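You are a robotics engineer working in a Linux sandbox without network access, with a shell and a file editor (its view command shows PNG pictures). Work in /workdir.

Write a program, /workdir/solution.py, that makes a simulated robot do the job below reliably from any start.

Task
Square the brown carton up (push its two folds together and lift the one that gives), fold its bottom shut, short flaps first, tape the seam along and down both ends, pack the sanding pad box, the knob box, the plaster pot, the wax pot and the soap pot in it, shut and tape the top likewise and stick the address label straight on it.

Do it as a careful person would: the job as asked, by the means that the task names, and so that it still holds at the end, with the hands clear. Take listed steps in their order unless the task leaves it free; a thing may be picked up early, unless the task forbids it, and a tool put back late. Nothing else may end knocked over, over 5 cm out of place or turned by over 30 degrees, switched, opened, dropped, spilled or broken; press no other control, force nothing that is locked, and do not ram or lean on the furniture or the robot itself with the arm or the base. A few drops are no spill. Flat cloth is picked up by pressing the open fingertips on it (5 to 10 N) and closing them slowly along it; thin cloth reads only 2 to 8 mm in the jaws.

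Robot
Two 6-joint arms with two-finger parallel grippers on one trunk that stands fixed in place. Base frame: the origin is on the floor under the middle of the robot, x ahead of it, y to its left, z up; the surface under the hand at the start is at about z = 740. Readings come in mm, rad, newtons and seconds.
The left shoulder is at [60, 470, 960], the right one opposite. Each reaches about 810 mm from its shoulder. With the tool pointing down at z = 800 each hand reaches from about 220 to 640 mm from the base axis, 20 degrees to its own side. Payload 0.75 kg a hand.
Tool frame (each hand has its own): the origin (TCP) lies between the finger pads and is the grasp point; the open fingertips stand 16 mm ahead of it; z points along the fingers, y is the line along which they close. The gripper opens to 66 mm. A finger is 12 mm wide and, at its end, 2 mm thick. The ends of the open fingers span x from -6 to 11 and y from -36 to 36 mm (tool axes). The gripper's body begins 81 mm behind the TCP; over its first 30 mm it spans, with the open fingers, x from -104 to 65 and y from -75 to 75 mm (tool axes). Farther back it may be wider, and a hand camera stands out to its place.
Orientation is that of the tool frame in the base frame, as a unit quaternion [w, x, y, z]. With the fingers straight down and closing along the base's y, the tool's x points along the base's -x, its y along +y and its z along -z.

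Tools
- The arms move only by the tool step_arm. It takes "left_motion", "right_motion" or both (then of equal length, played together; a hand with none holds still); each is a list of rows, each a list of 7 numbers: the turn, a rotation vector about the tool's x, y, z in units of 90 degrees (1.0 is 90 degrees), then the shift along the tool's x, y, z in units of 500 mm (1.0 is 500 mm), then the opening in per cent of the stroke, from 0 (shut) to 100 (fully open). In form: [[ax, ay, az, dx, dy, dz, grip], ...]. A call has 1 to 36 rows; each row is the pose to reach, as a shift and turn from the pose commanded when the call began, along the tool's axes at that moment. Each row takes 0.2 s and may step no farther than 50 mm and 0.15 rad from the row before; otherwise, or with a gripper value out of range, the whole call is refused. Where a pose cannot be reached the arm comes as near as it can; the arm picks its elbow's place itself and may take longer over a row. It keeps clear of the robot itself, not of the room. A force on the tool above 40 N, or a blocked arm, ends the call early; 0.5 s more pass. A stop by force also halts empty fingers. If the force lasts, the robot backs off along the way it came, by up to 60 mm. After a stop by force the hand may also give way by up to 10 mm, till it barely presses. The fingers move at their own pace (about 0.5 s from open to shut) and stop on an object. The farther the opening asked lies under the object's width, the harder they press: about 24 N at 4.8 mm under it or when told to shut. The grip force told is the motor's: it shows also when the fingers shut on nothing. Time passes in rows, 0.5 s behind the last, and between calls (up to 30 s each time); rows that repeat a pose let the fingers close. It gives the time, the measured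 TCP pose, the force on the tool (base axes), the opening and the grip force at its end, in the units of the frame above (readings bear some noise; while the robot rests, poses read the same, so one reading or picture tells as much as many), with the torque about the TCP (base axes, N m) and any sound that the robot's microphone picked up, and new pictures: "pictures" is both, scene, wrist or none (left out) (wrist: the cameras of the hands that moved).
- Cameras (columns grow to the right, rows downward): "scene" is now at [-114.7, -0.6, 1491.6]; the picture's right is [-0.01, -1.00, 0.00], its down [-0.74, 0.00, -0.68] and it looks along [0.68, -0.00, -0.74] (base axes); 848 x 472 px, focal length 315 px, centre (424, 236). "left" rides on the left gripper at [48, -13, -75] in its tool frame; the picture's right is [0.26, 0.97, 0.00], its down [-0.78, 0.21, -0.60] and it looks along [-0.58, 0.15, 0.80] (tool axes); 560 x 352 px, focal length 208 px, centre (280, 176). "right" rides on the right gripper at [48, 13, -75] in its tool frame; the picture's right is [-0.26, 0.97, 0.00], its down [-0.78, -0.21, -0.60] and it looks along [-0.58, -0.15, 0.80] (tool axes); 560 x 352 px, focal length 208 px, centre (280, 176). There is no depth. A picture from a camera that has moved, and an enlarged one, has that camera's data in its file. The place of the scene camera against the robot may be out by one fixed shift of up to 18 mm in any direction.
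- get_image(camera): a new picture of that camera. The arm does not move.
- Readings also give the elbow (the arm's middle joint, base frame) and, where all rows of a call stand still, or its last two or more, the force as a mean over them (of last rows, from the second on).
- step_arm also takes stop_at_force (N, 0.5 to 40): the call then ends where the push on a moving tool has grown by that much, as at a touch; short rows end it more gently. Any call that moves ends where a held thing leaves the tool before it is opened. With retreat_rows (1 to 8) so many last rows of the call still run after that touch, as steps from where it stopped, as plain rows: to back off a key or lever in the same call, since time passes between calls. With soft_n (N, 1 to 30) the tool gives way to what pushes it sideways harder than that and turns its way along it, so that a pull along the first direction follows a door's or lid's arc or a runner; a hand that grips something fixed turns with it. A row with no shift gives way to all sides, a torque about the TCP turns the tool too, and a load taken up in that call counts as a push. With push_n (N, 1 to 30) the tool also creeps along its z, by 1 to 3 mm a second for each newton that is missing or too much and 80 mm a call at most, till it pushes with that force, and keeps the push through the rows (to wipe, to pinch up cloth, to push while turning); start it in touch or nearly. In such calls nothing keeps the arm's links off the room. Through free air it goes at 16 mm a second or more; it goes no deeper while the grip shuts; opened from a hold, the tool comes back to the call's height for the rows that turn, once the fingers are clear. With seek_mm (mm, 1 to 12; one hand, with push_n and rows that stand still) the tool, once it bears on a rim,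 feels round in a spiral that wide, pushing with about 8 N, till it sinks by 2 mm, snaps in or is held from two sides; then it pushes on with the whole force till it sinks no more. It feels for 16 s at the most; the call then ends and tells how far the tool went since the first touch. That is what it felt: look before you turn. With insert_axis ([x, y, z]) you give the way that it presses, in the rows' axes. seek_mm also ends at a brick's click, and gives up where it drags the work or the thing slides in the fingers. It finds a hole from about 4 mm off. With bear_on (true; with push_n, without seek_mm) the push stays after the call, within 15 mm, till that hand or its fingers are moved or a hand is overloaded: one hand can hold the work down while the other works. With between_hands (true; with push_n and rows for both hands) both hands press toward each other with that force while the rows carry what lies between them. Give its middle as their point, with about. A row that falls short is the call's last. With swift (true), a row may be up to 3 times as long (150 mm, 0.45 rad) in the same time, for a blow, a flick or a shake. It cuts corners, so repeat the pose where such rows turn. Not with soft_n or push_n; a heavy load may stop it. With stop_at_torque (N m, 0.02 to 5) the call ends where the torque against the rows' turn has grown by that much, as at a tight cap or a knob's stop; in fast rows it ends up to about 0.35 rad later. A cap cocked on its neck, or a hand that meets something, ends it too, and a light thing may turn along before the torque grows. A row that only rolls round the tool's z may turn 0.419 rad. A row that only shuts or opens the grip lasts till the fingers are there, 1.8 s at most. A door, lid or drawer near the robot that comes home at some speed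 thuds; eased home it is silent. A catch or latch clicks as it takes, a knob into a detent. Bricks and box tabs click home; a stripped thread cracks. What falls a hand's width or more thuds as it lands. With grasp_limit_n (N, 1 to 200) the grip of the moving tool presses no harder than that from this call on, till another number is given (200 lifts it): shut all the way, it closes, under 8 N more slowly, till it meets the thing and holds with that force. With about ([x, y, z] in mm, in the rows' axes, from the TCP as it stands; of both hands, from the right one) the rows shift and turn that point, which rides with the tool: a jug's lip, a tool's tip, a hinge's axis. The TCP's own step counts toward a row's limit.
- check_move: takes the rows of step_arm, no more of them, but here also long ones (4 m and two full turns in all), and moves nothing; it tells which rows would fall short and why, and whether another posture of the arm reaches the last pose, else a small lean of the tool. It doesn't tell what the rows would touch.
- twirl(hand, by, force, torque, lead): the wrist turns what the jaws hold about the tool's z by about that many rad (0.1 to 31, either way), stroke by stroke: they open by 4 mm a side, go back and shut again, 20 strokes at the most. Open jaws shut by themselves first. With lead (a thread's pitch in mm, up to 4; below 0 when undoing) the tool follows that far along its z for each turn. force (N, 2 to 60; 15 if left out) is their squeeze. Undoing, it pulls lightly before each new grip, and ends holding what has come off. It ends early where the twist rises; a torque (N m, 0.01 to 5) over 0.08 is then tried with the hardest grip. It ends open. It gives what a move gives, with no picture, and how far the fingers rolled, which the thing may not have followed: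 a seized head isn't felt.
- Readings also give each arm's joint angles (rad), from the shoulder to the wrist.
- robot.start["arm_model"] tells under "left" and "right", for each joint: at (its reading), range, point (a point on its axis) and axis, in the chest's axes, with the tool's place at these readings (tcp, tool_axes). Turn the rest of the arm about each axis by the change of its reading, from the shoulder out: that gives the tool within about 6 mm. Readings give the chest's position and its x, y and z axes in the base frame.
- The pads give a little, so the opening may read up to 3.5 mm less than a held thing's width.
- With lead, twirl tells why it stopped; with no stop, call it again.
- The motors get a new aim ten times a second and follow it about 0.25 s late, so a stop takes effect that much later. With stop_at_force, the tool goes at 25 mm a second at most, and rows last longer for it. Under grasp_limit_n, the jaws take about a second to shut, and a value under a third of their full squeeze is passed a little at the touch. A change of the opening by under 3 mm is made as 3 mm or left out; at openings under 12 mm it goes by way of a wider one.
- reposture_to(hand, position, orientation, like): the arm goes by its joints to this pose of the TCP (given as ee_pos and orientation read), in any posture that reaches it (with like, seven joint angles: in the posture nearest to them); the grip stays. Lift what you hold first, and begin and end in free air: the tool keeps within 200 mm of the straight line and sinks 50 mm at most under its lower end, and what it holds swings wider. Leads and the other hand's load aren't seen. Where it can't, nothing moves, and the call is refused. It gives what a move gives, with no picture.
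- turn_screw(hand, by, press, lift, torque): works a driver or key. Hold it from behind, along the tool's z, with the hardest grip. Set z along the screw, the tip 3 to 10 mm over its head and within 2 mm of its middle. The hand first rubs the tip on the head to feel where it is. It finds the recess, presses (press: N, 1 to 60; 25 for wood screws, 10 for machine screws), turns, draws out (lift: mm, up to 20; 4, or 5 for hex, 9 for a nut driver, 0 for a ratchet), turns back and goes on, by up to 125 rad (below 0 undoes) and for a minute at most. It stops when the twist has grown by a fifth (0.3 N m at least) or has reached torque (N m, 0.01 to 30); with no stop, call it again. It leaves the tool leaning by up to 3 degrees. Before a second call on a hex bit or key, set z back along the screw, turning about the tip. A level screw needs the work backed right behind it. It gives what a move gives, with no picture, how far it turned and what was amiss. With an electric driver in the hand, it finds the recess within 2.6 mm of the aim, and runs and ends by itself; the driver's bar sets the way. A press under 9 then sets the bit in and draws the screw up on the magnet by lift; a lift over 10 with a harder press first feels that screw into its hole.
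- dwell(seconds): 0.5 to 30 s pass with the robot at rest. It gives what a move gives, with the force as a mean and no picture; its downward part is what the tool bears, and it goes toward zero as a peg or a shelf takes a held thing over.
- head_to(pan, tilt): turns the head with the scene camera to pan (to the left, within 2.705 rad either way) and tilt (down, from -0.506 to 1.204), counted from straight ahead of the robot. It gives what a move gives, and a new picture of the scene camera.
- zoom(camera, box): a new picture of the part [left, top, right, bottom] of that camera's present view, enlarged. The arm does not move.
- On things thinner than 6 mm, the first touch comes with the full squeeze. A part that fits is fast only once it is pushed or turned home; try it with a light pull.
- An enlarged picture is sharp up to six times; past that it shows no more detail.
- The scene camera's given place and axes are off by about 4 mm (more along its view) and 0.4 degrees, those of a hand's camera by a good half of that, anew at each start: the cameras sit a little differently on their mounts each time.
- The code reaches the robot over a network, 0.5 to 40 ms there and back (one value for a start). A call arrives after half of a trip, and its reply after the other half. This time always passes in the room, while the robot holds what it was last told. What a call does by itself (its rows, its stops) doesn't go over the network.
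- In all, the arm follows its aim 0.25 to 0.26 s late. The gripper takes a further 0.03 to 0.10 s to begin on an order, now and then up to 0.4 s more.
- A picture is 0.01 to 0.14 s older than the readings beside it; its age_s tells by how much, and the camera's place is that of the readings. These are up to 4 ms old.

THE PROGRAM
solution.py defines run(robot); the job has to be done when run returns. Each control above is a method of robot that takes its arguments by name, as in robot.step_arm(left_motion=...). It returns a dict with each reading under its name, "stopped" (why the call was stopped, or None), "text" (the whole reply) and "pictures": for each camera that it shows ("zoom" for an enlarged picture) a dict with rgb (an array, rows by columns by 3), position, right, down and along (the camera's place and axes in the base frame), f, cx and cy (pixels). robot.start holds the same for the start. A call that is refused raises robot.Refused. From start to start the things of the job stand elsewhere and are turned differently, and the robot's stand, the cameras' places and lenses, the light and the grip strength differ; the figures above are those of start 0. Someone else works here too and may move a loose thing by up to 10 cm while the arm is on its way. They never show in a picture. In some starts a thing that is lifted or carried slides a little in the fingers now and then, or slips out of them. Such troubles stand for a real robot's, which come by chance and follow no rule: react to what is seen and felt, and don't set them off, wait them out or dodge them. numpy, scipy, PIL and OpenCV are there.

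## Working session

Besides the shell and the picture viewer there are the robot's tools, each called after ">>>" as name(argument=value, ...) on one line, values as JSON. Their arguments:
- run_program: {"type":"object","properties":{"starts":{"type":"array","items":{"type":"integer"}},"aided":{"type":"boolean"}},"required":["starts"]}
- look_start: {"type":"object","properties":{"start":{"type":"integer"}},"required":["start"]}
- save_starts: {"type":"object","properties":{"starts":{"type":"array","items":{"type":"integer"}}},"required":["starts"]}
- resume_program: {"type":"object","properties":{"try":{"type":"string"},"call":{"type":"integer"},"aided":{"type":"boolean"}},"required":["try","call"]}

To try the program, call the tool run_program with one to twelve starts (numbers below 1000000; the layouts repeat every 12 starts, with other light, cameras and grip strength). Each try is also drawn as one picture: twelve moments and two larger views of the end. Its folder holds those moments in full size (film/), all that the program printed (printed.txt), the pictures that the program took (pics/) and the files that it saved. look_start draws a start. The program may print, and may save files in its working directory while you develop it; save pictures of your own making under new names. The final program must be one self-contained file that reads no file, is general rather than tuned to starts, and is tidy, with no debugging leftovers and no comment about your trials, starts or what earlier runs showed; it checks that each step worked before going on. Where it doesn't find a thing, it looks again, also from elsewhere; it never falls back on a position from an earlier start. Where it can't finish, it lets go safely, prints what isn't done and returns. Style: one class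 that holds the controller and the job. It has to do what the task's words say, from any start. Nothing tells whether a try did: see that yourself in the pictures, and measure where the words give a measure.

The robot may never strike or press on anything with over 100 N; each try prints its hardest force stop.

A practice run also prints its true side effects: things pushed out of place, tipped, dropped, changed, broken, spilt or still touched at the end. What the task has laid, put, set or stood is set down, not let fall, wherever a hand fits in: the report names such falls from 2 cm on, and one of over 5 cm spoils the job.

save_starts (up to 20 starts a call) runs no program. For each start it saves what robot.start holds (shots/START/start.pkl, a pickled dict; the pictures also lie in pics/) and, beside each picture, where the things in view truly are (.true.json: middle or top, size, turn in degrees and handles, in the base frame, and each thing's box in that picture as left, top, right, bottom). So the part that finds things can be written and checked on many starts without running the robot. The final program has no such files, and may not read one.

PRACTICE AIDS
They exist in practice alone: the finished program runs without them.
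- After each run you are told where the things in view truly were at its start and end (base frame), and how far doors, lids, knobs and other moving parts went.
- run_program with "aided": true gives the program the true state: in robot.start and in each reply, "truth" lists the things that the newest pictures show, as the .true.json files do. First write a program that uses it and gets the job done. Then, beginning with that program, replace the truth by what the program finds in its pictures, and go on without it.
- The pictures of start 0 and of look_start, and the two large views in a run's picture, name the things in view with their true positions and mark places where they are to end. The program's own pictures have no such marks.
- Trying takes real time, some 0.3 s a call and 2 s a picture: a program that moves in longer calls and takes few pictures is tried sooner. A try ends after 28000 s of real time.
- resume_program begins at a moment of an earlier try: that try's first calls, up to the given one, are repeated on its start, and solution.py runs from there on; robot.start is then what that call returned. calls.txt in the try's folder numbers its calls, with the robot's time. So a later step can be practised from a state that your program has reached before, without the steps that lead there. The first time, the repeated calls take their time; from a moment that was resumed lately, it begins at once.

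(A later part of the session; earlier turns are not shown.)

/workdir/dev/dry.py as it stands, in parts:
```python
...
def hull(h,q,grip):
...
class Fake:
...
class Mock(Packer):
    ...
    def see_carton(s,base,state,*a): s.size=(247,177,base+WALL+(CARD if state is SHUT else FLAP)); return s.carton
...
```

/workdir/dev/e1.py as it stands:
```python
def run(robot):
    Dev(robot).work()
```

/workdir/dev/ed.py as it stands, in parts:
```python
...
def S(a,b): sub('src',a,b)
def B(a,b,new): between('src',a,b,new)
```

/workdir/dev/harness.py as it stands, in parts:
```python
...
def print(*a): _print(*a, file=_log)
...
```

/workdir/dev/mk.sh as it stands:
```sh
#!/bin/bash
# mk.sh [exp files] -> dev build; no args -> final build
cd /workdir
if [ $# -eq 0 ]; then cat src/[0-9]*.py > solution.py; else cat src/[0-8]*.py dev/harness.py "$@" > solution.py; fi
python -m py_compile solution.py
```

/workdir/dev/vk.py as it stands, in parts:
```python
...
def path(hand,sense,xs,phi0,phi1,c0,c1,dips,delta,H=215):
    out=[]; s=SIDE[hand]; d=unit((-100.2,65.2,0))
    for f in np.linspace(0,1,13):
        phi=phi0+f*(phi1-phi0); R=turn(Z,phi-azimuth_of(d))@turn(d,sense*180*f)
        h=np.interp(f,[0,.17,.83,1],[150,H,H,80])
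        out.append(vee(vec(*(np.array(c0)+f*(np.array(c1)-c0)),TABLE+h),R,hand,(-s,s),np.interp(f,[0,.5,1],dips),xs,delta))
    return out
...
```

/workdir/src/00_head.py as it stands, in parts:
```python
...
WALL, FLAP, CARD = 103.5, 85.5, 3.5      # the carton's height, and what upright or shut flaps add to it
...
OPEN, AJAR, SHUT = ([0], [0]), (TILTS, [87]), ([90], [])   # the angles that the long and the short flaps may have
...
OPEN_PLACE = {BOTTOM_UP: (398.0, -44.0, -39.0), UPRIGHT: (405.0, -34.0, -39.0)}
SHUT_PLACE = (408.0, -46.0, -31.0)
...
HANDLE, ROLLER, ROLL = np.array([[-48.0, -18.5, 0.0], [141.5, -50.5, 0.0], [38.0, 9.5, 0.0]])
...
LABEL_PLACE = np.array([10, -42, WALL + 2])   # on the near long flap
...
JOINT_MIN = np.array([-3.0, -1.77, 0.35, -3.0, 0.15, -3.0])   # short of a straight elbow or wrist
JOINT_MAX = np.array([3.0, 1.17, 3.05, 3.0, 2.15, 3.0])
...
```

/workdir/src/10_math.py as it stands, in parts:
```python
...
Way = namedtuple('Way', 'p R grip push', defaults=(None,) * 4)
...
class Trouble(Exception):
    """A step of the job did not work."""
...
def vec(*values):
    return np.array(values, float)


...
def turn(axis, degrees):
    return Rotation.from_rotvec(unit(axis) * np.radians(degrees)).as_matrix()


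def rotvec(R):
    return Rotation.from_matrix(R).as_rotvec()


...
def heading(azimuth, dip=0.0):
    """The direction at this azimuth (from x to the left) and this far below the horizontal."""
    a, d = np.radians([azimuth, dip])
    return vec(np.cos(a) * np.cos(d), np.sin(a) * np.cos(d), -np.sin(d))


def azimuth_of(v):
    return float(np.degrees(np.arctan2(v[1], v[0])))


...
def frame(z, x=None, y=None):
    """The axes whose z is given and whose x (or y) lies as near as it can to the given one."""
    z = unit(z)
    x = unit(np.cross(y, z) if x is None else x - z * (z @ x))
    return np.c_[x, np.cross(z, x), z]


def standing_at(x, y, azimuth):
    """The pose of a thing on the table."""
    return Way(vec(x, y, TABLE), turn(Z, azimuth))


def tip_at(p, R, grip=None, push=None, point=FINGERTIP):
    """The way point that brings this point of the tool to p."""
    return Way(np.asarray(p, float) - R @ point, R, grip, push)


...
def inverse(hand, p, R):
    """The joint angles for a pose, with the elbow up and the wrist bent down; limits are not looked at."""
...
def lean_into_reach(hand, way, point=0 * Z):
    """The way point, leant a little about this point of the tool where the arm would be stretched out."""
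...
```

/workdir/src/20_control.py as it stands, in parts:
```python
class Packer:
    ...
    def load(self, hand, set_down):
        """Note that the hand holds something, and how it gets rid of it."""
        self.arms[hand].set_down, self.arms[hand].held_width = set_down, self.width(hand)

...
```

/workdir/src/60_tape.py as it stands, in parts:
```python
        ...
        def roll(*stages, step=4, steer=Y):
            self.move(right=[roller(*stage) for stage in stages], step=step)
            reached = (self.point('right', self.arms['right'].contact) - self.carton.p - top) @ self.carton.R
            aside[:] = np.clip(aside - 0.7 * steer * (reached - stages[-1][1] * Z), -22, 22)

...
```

```bash
cd /workdir && cat > tmp/r4.py <<'EOF'
import sys; sys.argv=['x','0']
import io,contextlib
src=open('/workdir/dev/dry.py').read().split('ALL={}')[0]
exec(src)
def gw(carton,base,piv,along,up,tilt):
    Rg=turn(Y,-piv)@np.diag([1.,-1,-1]); held=Way(vec(10,0,0)-Rg@HANDLE,Rg); contact=held.p+Rg@ROLLER
    travel=-carton.R[:,0]; s,c=np.sin(np.radians(tilt)),np.cos(np.radians(tilt))
    R=np.c_[-s*Z-c*travel,c*Z-s*travel,np.cross(Z,travel)]@held.R.T
    return tip_at(carton.p+(base+WALL+2)*Z+carton.R@vec(along,0,up),R,None,None,contact),contact,held
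F=Fake(); F.b=Mock(F); F.b.arms['right'].weight=4
for place in ((408,-46,-31),(395,-34,-35),(395,-40,-31),(408,-31,-35),(408,-31,-27),(393,-46,-35),(420,-52,-27),(423,-46,-35),(408,-61,-27)):
  for base in (0,83):
    out=[]
    for piv in (42,47.5,52):
        c=standing_at(*place); r=[]
        for st in ((150,-52,85),(-162,-50,20),(-152,-14,20),(-135.5,-49,20),(-135.5,-49,24)):
            w,contact,held=gw(c,base,piv,*st); F.b.held=held
            w2=lean_into_reach('right',w,contact); lean=np.degrees(np.linalg.norm(rotvec(w.R.T@w2.R)))
            try:
                q=inverse('right',w2.p,w2.R); m=np.minimum(q-JOINT_MIN,JOINT_MAX-q)
                C,rr=hull('right',q,0); d=(np.linalg.norm(np.maximum(C[:,[0,2]]-(190,833),0),axis=1)-rr).min()
                r.append(f'{m.argmin()+1}:{m.min():.2f}/L{lean:.0f}/d{min(d,99):.0f}')
            except Trouble: r.append('X')
        out.append(' '.join(r))
    print(place,base); print('   '+'\n   '.join(out))
EOF
python tmp/r4.py
```

```text
(408, -46, -31) 0
   5:0.44/L0/d99 2:0.17/L0/d5 2:0.26/L0/d41 2:0.24/L0/d8 2:0.30/L0/d22
   5:0.54/L0/d99 2:0.10/L0/d5 2:0.19/L0/d41 2:0.18/L0/d10 2:0.24/L0/d22
   5:0.65/L0/d99 2:0.02/L0/d5 2:0.12/L0/d41 2:0.12/L0/d12 2:0.19/L0/d22
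(408, -46, -31) 83
   5:0.66/L0/d99 2:0.31/L0/d72 2:0.38/L0/d99 2:0.38/L0/d91 2:0.43/L0/d93
   2:0.75/L0/d99 2:0.22/L0/d72 2:0.29/L0/d99 2:0.31/L0/d91 2:0.37/L0/d93
   3:0.66/L0/d99 2:0.13/L0/d72 2:0.20/L0/d99 2:0.24/L0/d91 2:0.30/L0/d93
(395, -34, -35) 0
   5:0.35/L0/d99 2:-0.07/L0/d3 2:0.04/L0/d39 2:0.06/L0/d8 2:0.13/L0/d21
   5:0.47/L0/d99 2:-0.06/L3/d3 2:-0.00/L2/d40 2:-0.06/L0/d10 2:0.03/L0/d21
   5:0.58/L0/d99 2:-0.05/L6/d4 2:0.01/L5/d40 2:-0.05/L3/d13 2:-0.02/L1/d21
(395, -34, -35) 83
   5:0.57/L0/d99 2:0.07/L1/d66 2:0.13/L0/d96 2:0.18/L0/d85 2:0.25/L0/d85
   5:0.71/L0/d99 2:0.08/L4/d66 2:0.14/L4/d97 2:0.08/L1/d85 2:0.12/L0/d85
   3:0.78/L0/d99 2:0.09/L6/d67 2:0.14/L6/d97 2:0.08/L3/d85 2:0.12/L2/d85
(395, -40, -31) 0
   5:0.41/L0/d99 2:0.13/L0/d0 2:0.23/L0/d37 2:0.21/L0/d8 2:0.27/L0/d18
   5:0.52/L0/d99 2:0.05/L0/d0 2:0.15/L0/d37 2:0.14/L0/d10 2:0.21/L0/d18
   5:0.62/L0/d99 2:-0.05/L0/d0 2:0.06/L0/d37 2:0.07/L0/d11 2:0.15/L0/d18
(395, -40, -31) 83
   5:0.63/L0/d99 2:0.27/L0/d62 2:0.34/L0/d93 2:0.35/L0/d81 2:0.40/L0/d81
   5:0.76/L0/d99 2:0.17/L0/d62 2:0.24/L0/d93 2:0.27/L0/d81 2:0.33/L0/d81
   3:0.72/L0/d99 2:0.08/L1/d62 2:0.14/L0/d93 2:0.19/L0/d81 2:0.26/L0/d81
(408, -31, -35) 0
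   5:0.37/L0/d99 2:-0.07/L0/d8 2:0.04/L0/d43 2:0.05/L0/d8 2:0.13/L0/d26
   5:0.49/L0/d99 2:-0.06/L3/d10 2:-0.00/L2/d45 2:-0.06/L0/d10 2:0.03/L0/d27
   5:0.60/L0/d99 2:-0.05/L6/d10 2:0.01/L5/d45 2:-0.05/L3/d15 2:-0.02/L1/d27
(408, -31, -35) 83
   5:0.60/L0/d99 2:0.07/L1/d77 2:0.13/L0/d99 2:0.18/L0/d91 2:0.24/L0/d96
   5:0.74/L0/d99 2:0.08/L4/d77 2:0.14/L4/d99 2:0.08/L1/d94 2:0.11/L0/d96
   3:0.70/L0/d99 2:0.08/L6/d78 2:0.14/L6/d99 2:0.08/L3/d94 2:0.12/L3/d97
(408, -31, -27) 0
   5:0.50/L0/d99 2:0.23/L0/d1 2:0.32/L0/d38 2:0.29/L0/d8 2:0.35/L0/d19
   5:0.61/L0/d99 2:0.17/L0/d1 2:0.26/L0/d38 2:0.23/L0/d10 2:0.30/L0/d19
   2:0.61/L0/d99 2:0.10/L0/d1 2:0.20/L0/d38 2:0.18/L0/d12 2:0.25/L0/d19
(408, -31, -27) 83
   2:0.71/L0/d99 2:0.37/L0/d68 2:0.44/L0/d99 2:0.43/L0/d89 2:0.49/L0/d89
   3:0.62/L0/d99 2:0.30/L0/d68 2:0.37/L0/d99 2:0.37/L0/d89 2:0.43/L0/d89
   3:0.49/L0/d99 2:0.23/L0/d68 2:0.30/L0/d99 2:0.31/L0/d89 2:0.37/L0/d89
(393, -46, -35) 0
   5:0.34/L0/d99 2:0.01/L0/d2 2:0.11/L0/d39 2:0.11/L0/d8 2:0.18/L0/d20
   5:0.46/L0/d99 2:-0.06/L1/d2 2:-0.00/L0/d39 2:0.02/L0/d10 2:0.11/L0/d20
   5:0.57/L0/d99 2:-0.05/L4/d3 2:0.01/L3/d39 2:-0.06/L1/d12 2:0.01/L0/d20
(393, -46, -35) 83
   5:0.57/L0/d99 2:0.13/L0/d64 2:0.21/L0/d95 2:0.24/L0/d83 2:0.30/L0/d83
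   5:0.70/L0/d99 2:0.08/L2/d64 2:0.14/L2/d95 2:0.14/L0/d83 2:0.21/L0/d83
   2:0.81/L0/d99 2:0.08/L5/d65 2:0.14/L4/d95 2:0.08/L1/d83 2:0.12/L1/d83
(420, -52, -27) 0
   5:0.53/L0/d99 2:0.30/L0/d7 2:0.39/L0/d43 2:0.35/L0/d8 2:0.41/L0/d24
   5:0.63/L0/d99 2:0.25/L0/d7 2:0.34/L0/d43 2:0.31/L0/d10 2:0.37/L0/d24
   2:0.61/L0/d99 2:0.20/L0/d7 2:0.29/L0/d43 2:0.26/L0/d12 2:0.33/L0/d24
(420, -52, -27) 83
   2:0.71/L0/d99 2:0.45/L0/d79 2:0.53/L0/d99 2:0.51/L0/d91 2:0.56/L0/d99
   3:0.62/L0/d99 2:0.39/L0/d79 2:0.46/L0/d99 2:0.45/L0/d93 2:0.51/L0/d99
   3:0.49/L0/d99 2:0.34/L0/d79 2:0.41/L0/d99 2:0.40/L0/d93 2:0.46/L0/d99
(423, -46, -35) 0
   5:0.40/L0/d99 2:0.04/L0/d7 2:0.14/L0/d43 2:0.13/L0/d8 2:0.20/L0/d26
   5:0.52/L0/d99 2:-0.06/L0/d10 2:0.03/L0/d45 2:0.05/L0/d10 2:0.13/L0/d28
   5:0.63/L0/d99 2:-0.05/L3/d14 2:0.00/L2/d48 2:-0.05/L0/d12 2:0.05/L0/d29
(423, -46, -35) 83
   5:0.63/L0/d99 2:0.17/L0/d90 2:0.24/L0/d99 2:0.27/L0/d91 2:0.32/L0/d99
   2:0.76/L0/d99 2:0.08/L1/d90 2:0.14/L1/d99 2:0.17/L0/d93 2:0.24/L0/d99
   3:0.66/L0/d99 2:0.08/L4/d90 2:0.14/L3/d99 2:0.08/L1/d95 2:0.13/L0/d99
(408, -61, -27) 0
   5:0.51/L0/d99 2:0.32/L0/d1 2:0.41/L0/d38 2:0.37/L0/d8 2:0.43/L0/d19
   5:0.60/L0/d99 2:0.27/L0/d1 2:0.36/L0/d38 2:0.33/L0/d10 2:0.39/L0/d19
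   2:0.67/L0/d99 2:0.23/L0/d1 2:0.31/L0/d38 2:0.29/L0/d12 2:0.35/L0/d19
(408, -61, -27) 83
   5:0.72/L0/d99 2:0.47/L0/d68 2:0.55/L0/d99 2:0.53/L0/d89 2:0.58/L0/d89
   3:0.72/L0/d99 2:0.42/L0/d68 2:0.49/L0/d99 2:0.48/L0/d89 2:0.53/L0/d89
   3:0.62/L0/d99 2:0.36/L0/d68 2:0.43/L0/d99 2:0.43/L0/d89 2:0.48/L0/d89
```

```bash
cd /workdir && for s in 29 31 34 36 38 39 42 44; do echo "S$s"; awk '/== step (5|13) /{p=1} /== step (6|14) /{p=0} p&&/see carton/' runs/073_start$s/log.txt | head -30 | awk '{print $4,$NF}' | tr '\n' ';' | cut -c1-420; echo; done; cat src/70_pack.py
```

```text
S29
(435,-53)-41.6 (435,-56)-43.0;(408,-43)-31.4 (404,-42)-32.0;(420,-31)-26.2 (420,-33)-27.0;(421,-31)-26.2 (420,-32)-27.0;(425,-25)-25.2 (424,-27)-26.0;(427,-27)-26.5 (426,-28)-26.0;(406,-42)-31.7 (404,-41)-32.0;(416,-44)-31.7 (404,-42)-32.0;(407,-40)-31.1 (404,-42)-32.0;(407,-40)-31.1 (404,-42)-32.0;(407,-35)-30.1 (406,-38)-31.0;(408,-38)-31.1 (408,-39)-31.0;(408,-35)-30.1 (406,-36)-31.0;(408,-35)-30.1 (406,-36)-31.0;

S31
(424,-55)-39.6 (420,-51)-41.0;(408,-41)-30.9 (406,-52)-31.0;(407,-35)-30.9 (406,-32)-31.0;(407,-34)-30.6 (406,-32)-31.0;(409,-31)-30.3 (407,-28)-31.0;(400,-40)-38.1 (402,-34)-37.0;(409,-41)-29.7 (406,-38)-31.0;(411,-34)-31.4 (408,-32)-32.0;(410,-34)-31.4 (408,-32)-32.0;(413,-37)-31.4 (410,-34)-32.0;

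S34
(411,-39)-35.6 (409,-36)-36.0;(408,-34)-35.9 (412,-32)-36.0;(409,-32)-36.5 (412,-32)-36.0;(415,-31)-34.9 (414,-28)-35.0;(397,-40)-40.7 (397,-38)-41.0;(404,-44)-33.9 (410,-36)-32.0;(410,-35)-32.1 (412,-33)-32.0;(410,-36)-32.1 (412,-33)-32.0;(411,-37)-31.8 (414,-34)-32.0;

S36
(404,-32)-33.6 (404,-37)-34.0;(407,-28)-33.3 (408,-31)-35.0;(406,-26)-34.7 (410,-30)-35.0;(413,-20)-32.8 (412,-24)-34.0;(406,-49)-38.1 (412,-52)-39.0;(410,-41)-31.7 (412,-44)-33.0;(411,-36)-32.0 (414,-40)-33.0;(411,-35)-31.7 (414,-40)-33.0;(417,-39)-32.3 (416,-40)-33.0;

S38
(437,-51)-47.2 (440,-46)-48.0;(412,-41)-30.6 (412,-35)-31.0;(412,-33)-30.3 (417,-30)-30.0;(412,-32)-30.3 (418,-28)-30.0;(415,-31)-30.0 (418,-26)-30.0;(398,-41)-37.9 (404,-34)-37.0;(404,-43)-33.4 (413,-34)-31.0;(416,-40)-32.0 (414,-34)-31.0;(415,-40)-31.7 (414,-34)-31.0;(410,-38)-31.4 (414,-34)-31.0;

S39
(430,-53)-46.5 (426,-52)-48.0;(407,-42)-32.0 (403,-40)-33.0;(407,-36)-31.7 (406,-38)-33.0;(407,-34)-31.7 (406,-36)-33.0;(410,-30)-31.1 (408,-31)-32.0;(408,-30)-31.1 (408,-31)-32.0;(409,-29)-30.7 (408,-30)-32.0;(407,-29)-30.7 (408,-30)-32.0;(410,-28)-30.7 (408,-28)-31.0;(404,-35)-36.9 (400,-36)-38.0;(407,-37)-31.9 (404,-39)-33.0;(414,-42)-34.5 (404,-38)-33.0;(405,-35)-32.5 (404,-38)-33.0;(408,-37)-32.8 (405,-38)-33.0;

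S42
(451,-38)-48.9 (453,-38)-49.0;(411,-43)-31.7 (408,-40)-32.0;(428,-28)-25.6 (430,-26)-26.0;(428,-28)-26.0 (430,-26)-26.0;(430,-23)-25.0 (432,-22)-26.0;(397,-43)-36.2 (403,-38)-35.0;(409,-39)-30.9 (406,-40)-31.0;(407,-34)-30.9 (409,-35)-31.0;(407,-34)-30.9 (409,-35)-31.0;(413,-36)-30.5 (410,-34)-30.0;

S44
(410,-47)-36.7 (413,-50)-38.0;(407,-40)-30.6 (406,-42)-32.0;(407,-34)-30.6 (408,-38)-32.0;(407,-34)-30.6 (408,-38)-32.0;(410,-32)-29.7 (410,-34)-31.0;(413,-67)-26.8 (412,-66)-28.0;(407,-40)-28.8 (405,-42)-31.0;(405,-37)-30.5 (406,-41)-31.0;(403,-37)-30.1 (406,-41)-31.0;(408,-39)-30.1 (408,-42)-31.0;


    # ---------------------------------------------------------------- packing

    @staticmethod
    def carry(start, end):
        """A way from over the goods to over the carton, which rises above the flaps first."""
        spin = from_rotvec(rotvec(end.R @ start.R.T) / 4)
        return [Way(vec(*(0.75 * start.p + 0.25 * end.p)[:2], end.p[2]), spin @ start.R), end]

    def plan_packing(self, good, standing, carton):
        """The way points that take a good, from the side where the hand has most room, and set it in its place."""
        pose, lift, up = standing[good], max(14, good.size[2] - 21) * Z, TABLE + WALL + FLAP
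        others = [(other, standing[other]) for other in standing if other != good]
        target = carton.p + carton.R @ good.place + lift
        R = carton.R @ frame(heading(good.yaw, 90 - good.lean), x=-heading(good.yaw))
        clear = up + 6 - ((hand_outline(0) - FINGERTIP) @ R.T)[48:, 2].min()
        inside = [tip_at(vec(*target[:2], up + 22) + lift - 20 * carton.R[:, 0], turn(carton.R[:, 1], -14) @ R),
                  tip_at(vec(*target[:2], clear), R), tip_at(target + 9 * Z, R), tip_at(target, R)]
        options, sides = [], range(0, 360, 15 if good.round else 180 if good.size[0] > 60 else 90)
        for side, more in product(sides, (0, 8) if good.round else (0, -8, -14)):
            azimuth = azimuth_of(pose.R[:, 0]) + side
            R = frame(heading(azimuth, 90 - good.lean - more), x=-heading(azimuth))
            grasp = tip_at(pose.p + lift, R)
            before = Way(grasp.p - 70 * R[:, 2], R)
            swept = np.concatenate([p + hand_outline(66) @ R.T for p in np.linspace(before.p, grasp.p, 6)])
            path = [Way(before.p + 80 * Z, R), before, grasp, Way(grasp.p + 120 * Z, R)]
            margin = ease('left', path + self.carry(path[3], inside[0]) + inside)
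            if margin > 0:
                width = good.size[0 if side % 180 else 1]
                merit = min(room_round(others, swept), 20) + 40 * min(margin, 0.3) - 1.5 * abs(more)
                options.append((merit, width, more, path))
        if not options:
            raise Trouble(f'the {good.name} is out of reach')
        _, width, more, path = max(options, key=lambda option: option[0])
        sunk = good.size[0] / 2 * np.sin(np.radians(abs(more))) * Z
        return width, path, inside[:2] + [Way(way.p + sunk / 2, way.R) for way in inside[2:]]

    def set_back(self, path):
        """Stand the good in the left hand where it was taken from."""
        self.enter(left=path)
        self.move(left=Way(path[1].p + 10 * Z, path[1].R), step=15)
        self.settle('left')
        self.move(left=path[1], step=3)
        self.move(left=Way(grip=100.0))
        self.unload('left')
        self.move(left=path[2:])

    def lower_into_carton(self, over, low):
        """Lower the held good almost to its place; where it meets another, try a little to the side. Tell how far."""
        for aside in (0 * X, -9 * X, 9 * Y, -9 * Y) @ self.carton.R.T:
            self.move(left=Way(over.p + aside, over.R), step=20)
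            self.move(left=Way(low.p + aside, low.R), step=12)
            if self.pose('left')[0][2] < low.p[2] + 12:
                self.settle('left')
                return aside
        raise Trouble('there is no room in the carton')

    def pack(self, good):
        """Take a good from where it stands and set it down in the carton."""
        if good in self.packed:
            return
        carton = self.put_in_place(UPRIGHT)
        standing = self.see_goods(GOODS[GOODS.index(good):])
        standing[good], _ = self.fit_good(self.look_at(standing[good].p + 30 * Z, (160, 160, 80)), good,
                                          standing[good], 35)
        width, (above, before, grasp, high), inside = self.plan_packing(good, standing, carton)
        self.enter(left=[above], grip=100.0)
        self.move(left=before)
        self.settle('left')
        views = self.look_from('left'), self.look_at(standing[good].p + 30 * Z, (160, 160, 80))
        if max(self.fit_good(view, good, standing[good], 5, 3)[1] for view in views) < 0.25:
            raise Trouble(f'the {good.name} is no longer where it was seen')
        self.move(left=grasp, step=15)
        self.settle('left')
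        self.move(left=Way(grip=0.0))
        if abs(self.width('left') - width) > 8:
            raise Trouble(f'the {good.name} is not between the fingers')
        self.load('left', lambda: self.set_back([high, grasp, before, above]))
        self.move(left=[high] + self.carry(high, inside[0]))
        self.move(left=inside[1], step=20)
        self.settle('left')
        self.check_carton_unmoved()
        aside = self.lower_into_carton(*inside[1:3])
        self.move(left=Way(inside[3].p + aside), step=3)
        if not self.holds('left'):
            raise Trouble(f'the {good.name} has slipped out of the fingers')
        self.move(left=Way(grip=min(100.0, (width + 9) / 0.66)))
        self.unload('left')
        self.packed.add(good)
        self.move(left=Way(inside[1].p + aside), step=15)
        self.move(left=inside[0])
        self.park('left')

    # ---------------------------------------------------------------- labelling

    @staticmethod
    def label_hold(label, shift, grip, back=0.0, dip=12, tilt=0):
        """The right hand on the corner of a label's free end, coming in from the side."""
        along = heading(75, dip)
        return tip_at(label.p + label.R @ (vec(-47, -22, 0) + shift - back * along),
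                      label.R @ turn(Y, -tilt) @ frame(along, y=Z), grip)

    def take_label(self):
        """Pinch the end of the label that stands out from the feeder, and draw it off."""
        label = self.see_label(Way(vec(420, -470, TABLE + 75), np.eye(3)), 200)
        path = [self.label_hold(label, up * Z, 50.0, back) for up, back in ((110, 60), (0, 45), (0, 0))]
        off = [self.label_hold(label, shift, 0.0)
               for shift in ((0, 0, 0), (-8, 0, 5), (-20, 0, 20), (-28, 0, 50), (-30, 0, 100), (0, 0, 170))]

        def put_back():
            self.swing_to(right=OUTSTRETCHED)
            self.enter(right=off[::-1])
            self.move(right=off[::-1], step=6)
            self.move(right=path[::-1], step=10)
            self.unload('right')

        self.enter(right=path, grip=50.0)
        self.move(right=path[1])
        self.settle('right')
        self.move(right=path[2], step=10)
        self.settle('right')
        if not self.find_label(self.look_at(label.p, (200, 200, 0)), label, 5):
            raise Trouble('the label is no longer where it was seen')
        self.move(right=off[0])
        self.load('right', put_back)
        self.move(right=off[1:], step=6)
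        if self.find_label(self.look_at(label.p, (200, 200, 0)), label, 5):
            self.unload('right')
            raise Trouble('the label is still on its feeder')

    @staticmethod
    def press_on(label, along, across, up=0.0, force=0.0):
        """The shut left fingers on a point of the label."""
        R = label.R @ frame(heading(-25, 55), y=-heading(-25))
        return tip_at(label.p + label.R @ vec(along, across, up), R, 0.0, -force * Z)

    def dabs(self, label, points):
        """A way that presses on these points of the label, one after the other."""
        return [self.press_on(label, *point, up, force)
                for point in points for up, force in ((9, 0), (0, 0), (0, 4), (0, 4), (9, 0))]

    def lay_label(self):
        """Hold the label over the near long flap, along the seam, and stick its head end down."""
        if self.labelled:
            return
        carton = self.put_in_place(UPRIGHT, SHUT)
        aim = place = Way(carton.p + carton.R @ LABEL_PLACE, carton.R)

        def hold(up, grip=0.0, back=0.0, dip=10, tilt=0):
            return self.label_hold(aim, (1, 7, up), grip, back, dip, tilt)

        self.take_label()
        self.swing_to(right=OUTSTRETCHED)
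        self.enter(right=[hold(120, dip=4, tilt=10), hold(8)])
        self.move(right=hold(40, dip=4, tilt=10))
        self.settle('right')
        self.check_carton_unmoved()
        for _ in range(3):
            self.move(right=[hold(18, dip=6, tilt=6), hold(8)], step=4)
            self.settle('right')
            seen = self.see_label(place, 30, LABEL_HEAD, None)
            askew = place.R @ seen.R.T
            if np.linalg.norm(seen.p - place.p) < 8 and abs(azimuth_of(askew[:, 0])) < 2:
                break
            aim = Way(place.p + askew @ (aim.p - seen.p), askew @ aim.R)
        self.enter(left=[self.press_on(place, 0, 22, 110), self.press_on(place, 48, 22)], grip=0.0)
        self.move(left=self.press_on(place, 0, 22, 12))
        self.settle('left')
        self.unload('right')
        self.labelled = True
        self.move(left=self.dabs(place, ((0, 22), (24, 22), (44, 22), (44, 0), (24, 0), (5, 5)))[:-1], step=10)
        self.move(right=hold(13, 20.0), ramp=True, step=2)
        self.move(right=hold(13, 20.0, 28, 14), step=5)
        self.move(left=[self.press_on(place, 5, 5, 9), self.press_on(place, 5, 60, 110)], step=20)
        self.park('left')
        self.move(right=hold(120, 20.0, 28, 20))
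        self.park('right')

    def see_label_on_carton(self):
        carton = self.put_in_place(UPRIGHT, SHUT)
        return self.see_label(Way(carton.p + carton.R @ LABEL_PLACE, carton.R), 30)

    def press_label(self):
        """Press the label on all over, from its stuck end on."""
        label = self.see_label_on_carton()
        points = [(48 - 16 * row, across * (-1) ** row) for row in range(7) for across in (30, 10, -10, -30)]
        self.enter(left=[self.press_on(label, 48, 30, up) for up in (110, 0)], grip=0.0)
        self.move(left=self.press_on(label, 48, 30, 12))
        self.settle('left')
        self.check_carton_unmoved()
        self.move(left=self.dabs(label, points), step=21)
        self.shift(left=110 * Z)
        self.park('left')
        label = self.see_label_on_carton()
        if abs(azimuth_of(self.carton.R.T @ label.R[:, 0])) > 8:
            print('The label is not straight.')

    # ---------------------------------------------------------------- the job

    def withdraw(self):
        """Ease off, set down what is held, and take both hands out of the way."""
        for hand in HANDS:
            self.adopt_pose(hand, stopped=False)
            if not self.holds(hand):
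                self.unload(hand)
        with suppress(Trouble, self.robot.Refused):
            self.move(**{hand: Way(grip=arm.grip if arm.set_down else max(arm.grip, 50.0))
                         for hand, arm in self.arms.items()}, grasp_limit_n=200)
        for hand in HANDS:
            p, R = self.pose(hand)
            back = p - 25 * R[:, 2] + 10 * Z
            with suppress(Trouble, self.robot.Refused):
                self.move(**{hand: [Way(back), Way(vec(*back[:2], max(back[2], TABLE + 350)))]}, step=15)
        for hand, arm in self.arms.items():
            with suppress(Trouble, self.robot.Refused):
                if arm.set_down:
                    arm.set_down()
                self.park(hand)

    def attempt(self, name, step, *arguments):
        """Do a step, up to five times; tell whether it worked."""
        for _ in range(5):
            try:
                step(*arguments)
                return True
            except (Trouble, self.robot.Refused) as trouble:
                print(f'Trying to {name}: {trouble}.')
                self.withdraw()
        return False

    def work(self):
        """Do the job step by step, and tell what is not done."""
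        steps = [('calibrate the cameras', self.calibrate),
                 ('square the carton up', self.square_up),
                 ('stand the carton bottom up', self.stand_up),
                 ('fold the short bottom flaps', self.fold_short_flaps, BOTTOM_UP),
                 ('shut and tape the bottom', self.seal, BOTTOM_UP),
                 ('turn the carton over', self.turn_over),
                 *((f'pack the {good.name}', self.pack, good) for good in GOODS),
                 ('fold the short top flaps', self.fold_short_flaps, UPRIGHT),
                 ('shut and tape the top', self.seal, UPRIGHT),
                 ('lay the label on the carton', self.lay_label),
                 ('press the label on', self.press_label)]
        for done, step in enumerate(steps):
            if not self.attempt(*step):
                print('Not done:', ', '.join(name for name, *_ in steps[done:]))
                return
```

```bash
cd /workdir && cat dev/ed.py && cat > tmp/ed5.py <<'EOF'
import sys; sys.path.insert(0,'/workdir/dev')
from ed import *
S("""        for up in (-14, -26, -38, -49):
            roll((-135.5, up, 20, 4), steer=Y + Z)""","""        for up, tilt in ((-14, 20), (-26, 20), (-38, 22), (-49, 25)):
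            roll((-135.5, up, tilt, 4), steer=Y + Z)""")
S("((150, -52, 85), (119, 18, 80), (-162, -50, 20))","((150, -52, 85), (119, 18, 80), (-152, -30, 24))")
S("SHUT_PLACE = (408.0, -46.0, -31.0)","SHUT_PLACE = (408.0, -48.0, -29.5)")
EOF
python tmp/ed5.py
sed -i 's/^ALL={}/if os.environ.get("SP"): G["SHUT_PLACE"]=eval(os.environ["SP"])\nALL={}/' dev/dry.py
for sp in "408,-48,-29.5" "400,-28,-33.5" "420,-30,-25" "400,-62,-25.5"; do echo "== $sp"; SP=$sp python dev/dry.py 0 5 2>&1 | head -40 | grep -v -e 'pot' -e 'leaflet'; done
```

```text
import os, glob; os.chdir('/workdir')
def _file(p,a):
    if not p.startswith('src'): return p
    c=[f for f in sorted(glob.glob('src/*.py')) if a in open(f).read()]
    if len(c)!=1: raise SystemExit(f'{len(c)} files hold: {a[:70]!r}')
    return c[0]
def sub(p,a,b):
    p=_file(p,a); s=open(p).read()
    if s.count(a)!=1: raise SystemExit(f'{s.count(a)} times in {p}: {a[:70]!r}')
    open(p,'w').write(s.replace(a,b))
def between(p,a,b,new):
    p=_file(p,a); s=open(p).read(); i=s.index(a); j=s.index(b,i) if b else len(s); open(p,'w').write(s[:i]+new+s[j:])
def S(a,b): sub('src',a,b)
def B(a,b,new): between('src',a,b,new)
== 408,-48,-29.5
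0    goal [420.  96.] -87 t 877 calls 319
5    goal [428. 104.] -90 t 876 calls 319
tom up roll_up:989 left deck 0:16 5:22
tom up take_short_flaps:973 left deck 0:16 5:20
tom up roll_up:991 left deck 0:21
tom up roll_up:994 left deck 0:20 5:20
tom up roll_up:994 right deck 0:20 5:20
tom up take_short_flaps:973 right deck 0:20 5:20
bottom shut_long_flaps:1218 HANDS 0:14 5:14
he top shut_long_flaps:1218 HANDS 0:14 5:14
carton lay_label:1538 right deck 0:12 5:12
tom up roll_up:989 right deck 5:22
carton take_label:1497 right deck 5:20
carton take_label:1499 right deck 5:21
carton take_label:1505 right deck 5:22
== 400,-28,-33.5
0    goal [420.  96.] -87 t 875 calls 319
5    goal [428. 104.] -90 t 874 calls 319
tom up roll_up:989 left deck 0:16 5:22
tom up take_short_flaps:973 left deck 0:16 5:20
tom up roll_up:991 left deck 0:21
tom up roll_up:994 left deck 0:20 5:20
tom up roll_up:994 right deck 0:20 5:20
tom up take_short_flaps:973 right deck 0:20 5:20
bottom shut_long_flaps:1218 HANDS 0:14 5:14
he top shut_long_flaps:1218 HANDS 0:14 5:14
he top draw_tape:1339 right limit2 0:-0.00 5:-0.00
he top draw_tape:1341 right limit2 0:0.01 5:0.01
carton lay_label:1534 right deck 0:22 5:22
carton lay_label:1538 right deck 0:11 5:11
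tom up roll_up:989 right deck 5:22
carton take_label:1497 right deck 5:20
carton take_label:1499 right deck 5:21
carton take_label:1505 right deck 5:22
== 420,-30,-25
0    goal [420.  96.] -87 Trying to lay the label on the carton: the work lies out of reach.
Trying to lay the label on the carton: the label is no longer where it was seen.
Trying to lay the label on the carton: the label is no longer where it was seen.
Trying to lay the label on the carton: the label is no longer where it was seen.
Trying to lay the label on the carton: the label is no longer where it was seen.
Not done: lay the label on the carton, press the label on
t 877 calls 339
5    goal [428. 104.] -90 Trying to lay the label on the carton: the work lies out of reach.
Trying to lay the label on the carton: the label is no longer where it was seen.
Trying to lay the label on the carton: the label is no longer where it was seen.
Trying to lay the label on the carton: the label is no longer where it was seen.
Trying to lay the label on the carton: the label is no longer where it was seen.
Not done: lay the label on the carton, press the label on
t 877 calls 339
tom up roll_up:989 left deck 0:16 5:22
tom up take_short_flaps:973 left deck 0:16 5:20
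tom up roll_up:991 left deck 0:21
tom up roll_up:994 left deck 0:20 5:20
tom up roll_up:994 right deck 0:20 5:20
tom up take_short_flaps:973 right deck 0:20 5:20
bottom shut_long_flaps:1218 HANDS 0:14 5:14
he top shut_long_flaps:1218 HANDS 0:14 5:14
tom up roll_up:989 right deck 5:22
carton take_label:1497 right deck 5:20
carton take_label:1499 right deck 5:21
carton take_label:1505 right deck 5:22
carton put_back:1492 right deck 5:22
carton put_back:1493 right deck 5:20
== 400,-62,-25.5
0    goal [420.  96.] -87 Trying to lay the label on the carton: the work lies out of reach.
Trying to lay the label on the carton: the label is no longer where it was seen.
Trying to lay the label on the carton: the label is no longer where it was seen.
Trying to lay the label on the carton: the label is no longer where it was seen.
Trying to lay the label on the carton: the label is no longer where it was seen.
Not done: lay the label on the carton, press the label on
t 877 calls 339
5    goal [428. 104.] -90 Trying to lay the label on the carton: the work lies out of reach.
Trying to lay the label on the carton: the label is no longer where it was seen.
Trying to lay the label on the carton: the label is no longer where it was seen.
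Trying to lay the label on the carton: the label is no longer where it was seen.
Trying to lay the label on the carton: the label is no longer where it was seen.
Not done: lay the label on the carton, press the label on
t 877 calls 339
tom up roll_up:989 left deck 0:16 5:22
tom up take_short_flaps:973 left deck 0:16 5:20
tom up roll_up:991 left deck 0:21
tom up roll_up:994 left deck 0:20 5:20
tom up roll_up:994 right deck 0:20 5:20
tom up take_short_flaps:973 right deck 0:20 5:20
bottom shut_long_flaps:1218 HANDS 0:14 5:14
n over roll_over:1088 left jump 0:-0.40 5:-0.40
he top shut_long_flaps:1218 HANDS 0:14 5:14
he top draw_tape:1341 right deck 0:17 5:17
he top draw_tape:1342 right deck 0:19 5:19
he top draw_tape:1343 right deck 0:20 5:20
tom up roll_up:989 right deck 5:22
carton take_label:1497 right deck 5:20
carton take_label:1499 right deck 5:21
carton take_label:1505 right deck 5:22
carton put_back:1492 right deck 5:22
carton put_back:1493 right deck 5:20
```

```bash
cd /workdir && python - <<'EOF'
import pickle
s=pickle.load(open('shots/0/start.pkl','rb'))
for j in s['arm_model']['right']['joints'] if 'joints' in s['arm_model']['right'] else s['arm_model']['right']: print(j)
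EOF
cat > tmp/r5.py <<'EOF'
import sys; sys.argv=['x','0']
src=open('/workdir/dev/dry.py').read().split('if os.environ.get("SP")')[0]
exec(src)
def lh(label, shift, grip, back=0.0, dip=12, tilt=0, hd=75):
    along = heading(hd, dip)
    return tip_at(label.p + label.R @ (vec(-47, -22, 0) + shift - back * along), label.R @ turn(Y, -tilt) @ frame(along, y=Z), grip)
for hd in (75,72,69):
  print('hd',hd)
  for place in ((408,-46,-31),(400,-28,-34),(420,-30,-25),(400,-62,-25),(420,-60,-27),(395,-45,-27)):
    c=standing_at(*place); aim=Way(c.p+c.R@LABEL_PLACE,c.R); r=[]
    for a in ((120,0,4,10),(40,0,4,10),(18,0,6,6),(8,0,10,0),(13,28,14,0),(120,28,20,0)):
        w=lh(aim,vec(1,7,a[0]),0,*a[1:],hd); q=inverse('right',w.p,w.R); m=np.minimum(q-JOINT_MIN,JOINT_MAX-q); r.append(f'{m.argmin()+1}:{m.min():.2f} q4={q[3]:.2f} q5={q[4]:.2f}')
    print('  ',place,' | '.join(r))
EOF
python tmp/r5.py
```

```text
at
range
point
axis
slides
tcp
tool_axes
hd 75
   (408, -46, -31) 4:0.21 q4=-2.79 q5=1.08 | 4:0.18 q4=-2.82 q5=1.33 | 4:0.18 q4=-2.82 q5=1.30 | 4:0.17 q4=-2.83 q5=1.17 | 4:0.21 q4=-2.79 q5=1.08 | 5:0.36 q4=-2.51 q5=0.51
   (400, -28, -34) 4:0.39 q4=-2.61 q5=1.08 | 4:0.34 q4=-2.66 q5=1.30 | 4:0.34 q4=-2.66 q5=1.27 | 4:0.34 q4=-2.66 q5=1.14 | 4:0.40 q4=-2.60 q5=1.06 | 5:0.43 q4=-2.24 q5=0.58
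   (420, -30, -25) 4:-0.02 q4=-3.02 q5=1.03 | 4:-0.04 q4=-3.04 q5=1.29 | 4:-0.03 q4=-3.03 q5=1.26 | 4:-0.05 q4=-3.05 q5=1.13 | 4:-0.04 q4=-3.04 q5=1.04 | 4:0.06 q4=-2.94 q5=0.44
   (400, -62, -25) 4:-0.04 q4=-3.04 q5=1.10 | 4:-0.05 q4=-3.05 q5=1.39 | 4:-0.04 q4=-3.04 q5=1.37 | 4:-0.06 q4=-3.06 q5=1.23 | 4:-0.05 q4=-3.05 q5=1.13 | 4:0.04 q4=-2.96 q5=0.46
   (420, -60, -27) 4:-0.02 q4=-3.02 q5=1.07 | 4:-0.03 q4=-3.03 q5=1.35 | 4:-0.03 q4=-3.03 q5=1.32 | 4:-0.04 q4=-3.04 q5=1.19 | 4:-0.03 q4=-3.03 q5=1.10 | 4:0.07 q4=-2.93 q5=0.45
   (395, -45, -27) 4:0.10 q4=-2.90 q5=1.08 | 4:0.08 q4=-2.92 q5=1.35 | 4:0.08 q4=-2.92 q5=1.33 | 4:0.07 q4=-2.93 q5=1.20 | 4:0.10 q4=-2.90 q5=1.10 | 4:0.30 q4=-2.70 q5=0.48
hd 72
   (408, -46, -31) 4:0.31 q4=-2.69 q5=1.10 | 4:0.27 q4=-2.73 q5=1.34 | 4:0.28 q4=-2.72 q5=1.31 | 4:0.27 q4=-2.73 q5=1.17 | 4:0.32 q4=-2.68 q5=1.08 | 5:0.40 q4=-2.35 q5=0.55
   (400, -28, -34) 4:0.48 q4=-2.52 q5=1.11 | 4:0.43 q4=-2.57 q5=1.31 | 4:0.43 q4=-2.57 q5=1.27 | 4:0.44 q4=-2.56 q5=1.14 | 4:0.51 q4=-2.49 q5=1.06 | 5:0.47 q4=-2.12 q5=0.62
   (420, -30, -25) 4:0.08 q4=-2.92 q5=1.05 | 4:0.06 q4=-2.94 q5=1.30 | 4:0.06 q4=-2.94 q5=1.27 | 4:0.05 q4=-2.95 q5=1.13 | 4:0.07 q4=-2.93 q5=1.04 | 4:0.27 q4=-2.73 q5=0.45
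   (400, -62, -25) 4:0.07 q4=-2.93 q5=1.12 | 4:0.05 q4=-2.95 q5=1.40 | 4:0.05 q4=-2.95 q5=1.37 | 4:0.04 q4=-2.96 q5=1.23 | 4:0.06 q4=-2.94 q5=1.13 | 4:0.25 q4=-2.75 q5=0.48
   (420, -60, -27) 4:0.08 q4=-2.92 q5=1.09 | 4:0.06 q4=-2.94 q5=1.36 | 4:0.07 q4=-2.93 q5=1.33 | 4:0.06 q4=-2.94 q5=1.19 | 4:0.08 q4=-2.92 q5=1.10 | 4:0.27 q4=-2.73 q5=0.47
   (395, -45, -27) 4:0.21 q4=-2.79 q5=1.11 | 4:0.17 q4=-2.83 q5=1.37 | 4:0.18 q4=-2.82 q5=1.34 | 4:0.17 q4=-2.83 q5=1.19 | 4:0.21 q4=-2.79 q5=1.10 | 5:0.36 q4=-2.51 q5=0.51
hd 69
   (408, -46, -31) 4:0.40 q4=-2.60 q5=1.13 | 4:0.36 q4=-2.64 q5=1.35 | 4:0.37 q4=-2.63 q5=1.31 | 4:0.37 q4=-2.63 q5=1.17 | 4:0.43 q4=-2.57 q5=1.08 | 5:0.45 q4=-2.21 q5=0.60
   (400, -28, -34) 4:0.56 q4=-2.44 q5=1.14 | 4:0.51 q4=-2.49 q5=1.32 | 4:0.52 q4=-2.48 q5=1.28 | 4:0.53 q4=-2.47 q5=1.14 | 4:0.61 q4=-2.39 q5=1.06 | 5:0.53 q4=-2.02 q5=0.68
   (420, -30, -25) 4:0.18 q4=-2.82 q5=1.07 | 4:0.15 q4=-2.85 q5=1.31 | 4:0.15 q4=-2.85 q5=1.27 | 4:0.15 q4=-2.85 q5=1.13 | 4:0.18 q4=-2.82 q5=1.04 | 5:0.34 q4=-2.55 q5=0.49
   (400, -62, -25) 4:0.17 q4=-2.83 q5=1.14 | 4:0.14 q4=-2.86 q5=1.41 | 4:0.15 q4=-2.85 q5=1.38 | 4:0.14 q4=-2.86 q5=1.23 | 4:0.18 q4=-2.82 q5=1.13 | 5:0.36 q4=-2.57 q5=0.51
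   (420, -60, -27) 4:0.18 q4=-2.82 q5=1.11 | 4:0.16 q4=-2.84 q5=1.37 | 4:0.16 q4=-2.84 q5=1.34 | 4:0.15 q4=-2.85 q5=1.19 | 4:0.19 q4=-2.81 q5=1.09 | 5:0.35 q4=-2.54 q5=0.50
   (395, -45, -27) 4:0.30 q4=-2.70 q5=1.13 | 4:0.27 q4=-2.73 q5=1.38 | 4:0.27 q4=-2.73 q5=1.34 | 4:0.27 q4=-2.73 q5=1.19 | 4:0.32 q4=-2.68 q5=1.10 | 5:0.40 q4=-2.36 q5=0.55
```

```bash
cd /workdir && sed -i 's/along = heading(75, dip)/along = heading(71, dip)/; s/SHUT_PLACE = (408.0, -48.0, -29.5)/SHUT_PLACE = (408.0, -47.0, -30.0)/' src/70_pack.py src/00_head.py && python dev/dry.py 2>&1 | head -60 | grep -v -e '^tom up' -e goal; for sp in "395,-45,-34" "420,-60,-26"; do echo "== $sp"; SP=$sp python dev/dry.py 0 2>&1 | head -40 | grep -v -e 'pot' -e 'leaflet' -e '^tom up'; done
```

```text
bottom shut_long_flaps:1218 HANDS 12x 0:14
bottom draw_tape:1308 right leaflet swing 0:18
ad box pack:1452 left soap pot 9x 1:-1
he top shut_long_flaps:1218 HANDS 12x 0:14
he top draw_tape:1308 right leaflet swing 0:15 6:14
carton lay_label:1534 right deck 12x 0:19
carton lay_label:1538 right deck 12x 0:10
ad box pack:1452 left plaster pot 4:-2 5:-2 9:-6
carton take_label:1497 right deck 5:9 9:2 10:2
carton take_label:1499 right deck 5:9 9:1 10:2
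carton take_label:1503 right deck 5:14 9:1 10:6
carton take_label:1505 right deck 5:11 9:1 10:4
bottom take_gun:1245 right feeder 6:3
bottom put_gun_back:1283 right feeder 6:4
he top take_gun:1245 right feeder 6:3
he top put_gun_back:1283 right feeder 6:4
ad box pack:1452 left limit5 7:0.03 10:0.05
ad box pack:1454 left limit5 7:0.03 10:0.06
ad box pack:1458 left jump 7:-0.67 10:-0.64
ad box pack:1458 left limit5 7:0.03 10:0.04
bottom take_gun:1258 right limit6 9:0.04
bottom take_gun:1259 right limit6 9:0.05
bottom put_gun_back:1275 right limit6 9:0.04
bottom put_gun_back:1276 right limit6 9:0.04
bottom put_gun_back:1278 right limit6 9:0.04
bottom put_gun_back:1280 right limit6 9:0.04
ob box pack:1446 left limit6 9:0.04
ob box pack:1447 left limit6 9:0.02
ob box pack:1452 left limit6 9:0.01
ob box pack:1454 left limit6 9:0.01
ob box pack:1458 left limit6 9:0.02
he top take_gun:1258 right limit6 9:0.04
he top take_gun:1259 right limit6 9:0.05
he top put_gun_back:1275 right limit6 9:0.04
he top put_gun_back:1276 right limit6 9:0.04
he top put_gun_back:1278 right limit6 9:0.04
he top put_gun_back:1280 right limit6 9:0.04
== 395,-45,-34
0    goal [420.  96.] -87 t 877 calls 319
bottom shut_long_flaps:1218 HANDS 0:14
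he top shut_long_flaps:1218 HANDS 0:14
he top draw_tape:1339 right limit2 0:0.04
he top draw_tape:1341 right deck 0:22
carton lay_label:1534 right deck 0:19
carton lay_label:1538 right deck 0:10
carton lay_label:1551 right deck 0:22
carton lay_label:1552 right deck 0:11
== 420,-60,-26
0    goal [420.  96.] -87 t 878 calls 319
bottom shut_long_flaps:1218 HANDS 0:14
he top shut_long_flaps:1218 HANDS 0:14
carton lay_label:1534 right limit4 0:0.06
carton lay_label:1538 right limit4 0:0.05
carton lay_label:1538 right deck 0:14
carton lay_label:1551 right limit4 0:0.05
carton lay_label:1552 right limit4 0:0.06
bel on press_label:1570 left limit2 0:0.06
```

```bash
cd /workdir && sed -i 's/SHUT_PLACE = (408.0, -47.0, -30.0)/SHUT_PLACE = (408.0, -46.0, -31.0)/' src/00_head.py; for h in 75 73; do sed -i -E "s/along = heading\([0-9]+, dip\)/along = heading($h, dip)/" src/70_pack.py; python dev/dry.py 5 9 10 2>&1 | head -60 | grep label; done; grep -n "take_label" -A12 runs/073_start34/log.txt | head -5; python - <<'EOF'
import pickle
s=pickle.load(open('/workdir/shots/0/start.pkl','rb'))
print(s['arm_model']['right']['range'])
EOF
```

```text
carton take_label:1497 right deck 5:20 9:10 10:10
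carton take_label:1499 right deck 5:21 9:10 10:11
carton take_label:1505 right deck 5:22 9:9 10:14
carton lay_label:1538 right deck 5:11 9:11 10:11
carton take_label:1503 right deck 9:11 10:17
carton take_label:1497 right deck 5:14 9:6 10:5
carton take_label:1499 right deck 5:15 9:5 10:6
carton take_label:1503 right deck 5:20 9:7 10:12
carton take_label:1505 right deck 5:16 9:5 10:9
carton lay_label:1534 right deck 5:21 9:21 10:21
carton lay_label:1538 right deck 5:11 9:11 10:11
[[-3.05433, 3.05433], [-1.81514, 1.22173], [0.0, 0.0], [0.03491, 3.10669], [-3.05433, 3.05433], [-1.8326, 2.19911], [-3.05433, 3.05433]]
```

```bash
cd /workdir && sed -i -E "s/along = heading\([0-9]+, dip\)/along = heading(75, dip)/" src/70_pack.py; for s in 29 31 34 36 38 39 40 42 44; do echo -n "S$s "; awk '/== step (4|7|8|9|10|11|12) /{p=1} /== step (5|13) /{p=0} p&&/see carton/' runs/073_start$s/log.txt | head -30 | awk '{print $4}' | tr '\n' ' ' | cut -c1-330; echo; done
```

```text
S29 (399,-50)-38.4 (436,-53)-41.3 (411,-15)-112.5 (402,-38)-36.4 (402,-38)-36.4 (402,-38)-36.4 (402,-38)-36.4 (402,-38)-36.4 (402,-38)-36.4 (397,-40)-35.6 

S31 (394,-49)-37.3 (424,-55)-39.9 (416,-17)-111.7 (402,-35)-38.4 (402,-35)-38.4 (402,-35)-38.4 (402,-35)-38.4 (402,-35)-38.4 (402,-35)-38.7 (402,-35)-38.4 (400,-40)-38.1 

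S34 (507,65)-19.5 (400,-48)-39.3 (411,-39)-35.6 (412,-11)-111.4 (413,-20)-105.6 (398,-41)-41.6 (398,-42)-41.3 (398,-41)-41.6 (398,-42)-41.3 (398,-41)-41.6 (398,-41)-41.6 (396,-40)-40.4 

S36 (398,-46)-37.9 (404,-32)-33.6 (413,-20)-107.3 (403,-41)-41.6 (403,-41)-41.6 (403,-41)-41.6 (403,-41)-41.6 (403,-41)-41.6 (403,-42)-41.3 (402,-42)-41.0 (402,-42)-41.3 (406,-49)-38.1 

S38 (395,-45)-40.3 (437,-51)-47.2 (413,-15)-111.6 (404,-38)-38.4 (402,-37)-38.4 (404,-38)-38.4 (404,-38)-38.4 (404,-38)-38.4 (404,-38)-38.4 (398,-41)-38.3 

S39 (389,-48)-39.8 (430,-53)-45.4 (408,-17)-110.2 (402,-35)-39.3 (401,-35)-39.3 (402,-35)-39.0 (402,-35)-39.0 (403,-33)-38.7 (403,-33)-38.7 (403,-33)-38.7 (402,-35)-36.9 

S40 (406,-37)-37.9 (411,-22)-32.7 

S42 (402,-38)-38.1 (452,-38)-47.6 (412,-15)-113.2 (404,-40)-36.7 (405,-40)-36.7 (404,-40)-36.7 (404,-40)-36.7 (404,-40)-36.7 (404,-40)-36.7 (404,-40)-36.7 (397,-43)-36.5 

S44 (397,-43)-40.4 (410,-46)-36.7 (410,-14)-111.3 (404,-34)-38.7 (403,-34)-38.7 (404,-34)-38.7 (403,-34)-38.7 (404,-34)-38.7 (403,-34)-38.7 (413,-65)-26.1 
```

```bash
cd /workdir && cat > tmp/ed6.py <<'EOF'
import sys; sys.path.insert(0,'/workdir/dev')
from ed import *
B("        place, leeway, bring = (","        raise Trouble('the carton does not come","""        place, leeway, bring = ((OPEN_PLACE[base], (12, 4), self.lift_into_place) if state is OPEN
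                                else (SHUT_PLACE, (15, 3), self.slide_into_place))
        for _ in range(4):
            carton = self.see_carton(base, state)
            off = np.linalg.norm(carton.p[:2] - place[:2]), abs(azimuth_of(carton.R[:, 0]) - place[2])
            if np.less(off, leeway).all():
                return carton
            bring(base)
""")
EOF
python tmp/ed6.py && python dev/dry.py 0 9 2>&1 | head -5 && dev/mk.sh dev/e1.py
```

```text
0    goal [420.  96.] -87 t 877 calls 319
9    goal [420.  52.] -96 t 891 calls 319
tom up roll_up:989 left deck 0:16 9:17
tom up take_short_flaps:973 left deck 0:16 9:17
tom up roll_up:991 left deck 0:21 9:19
```

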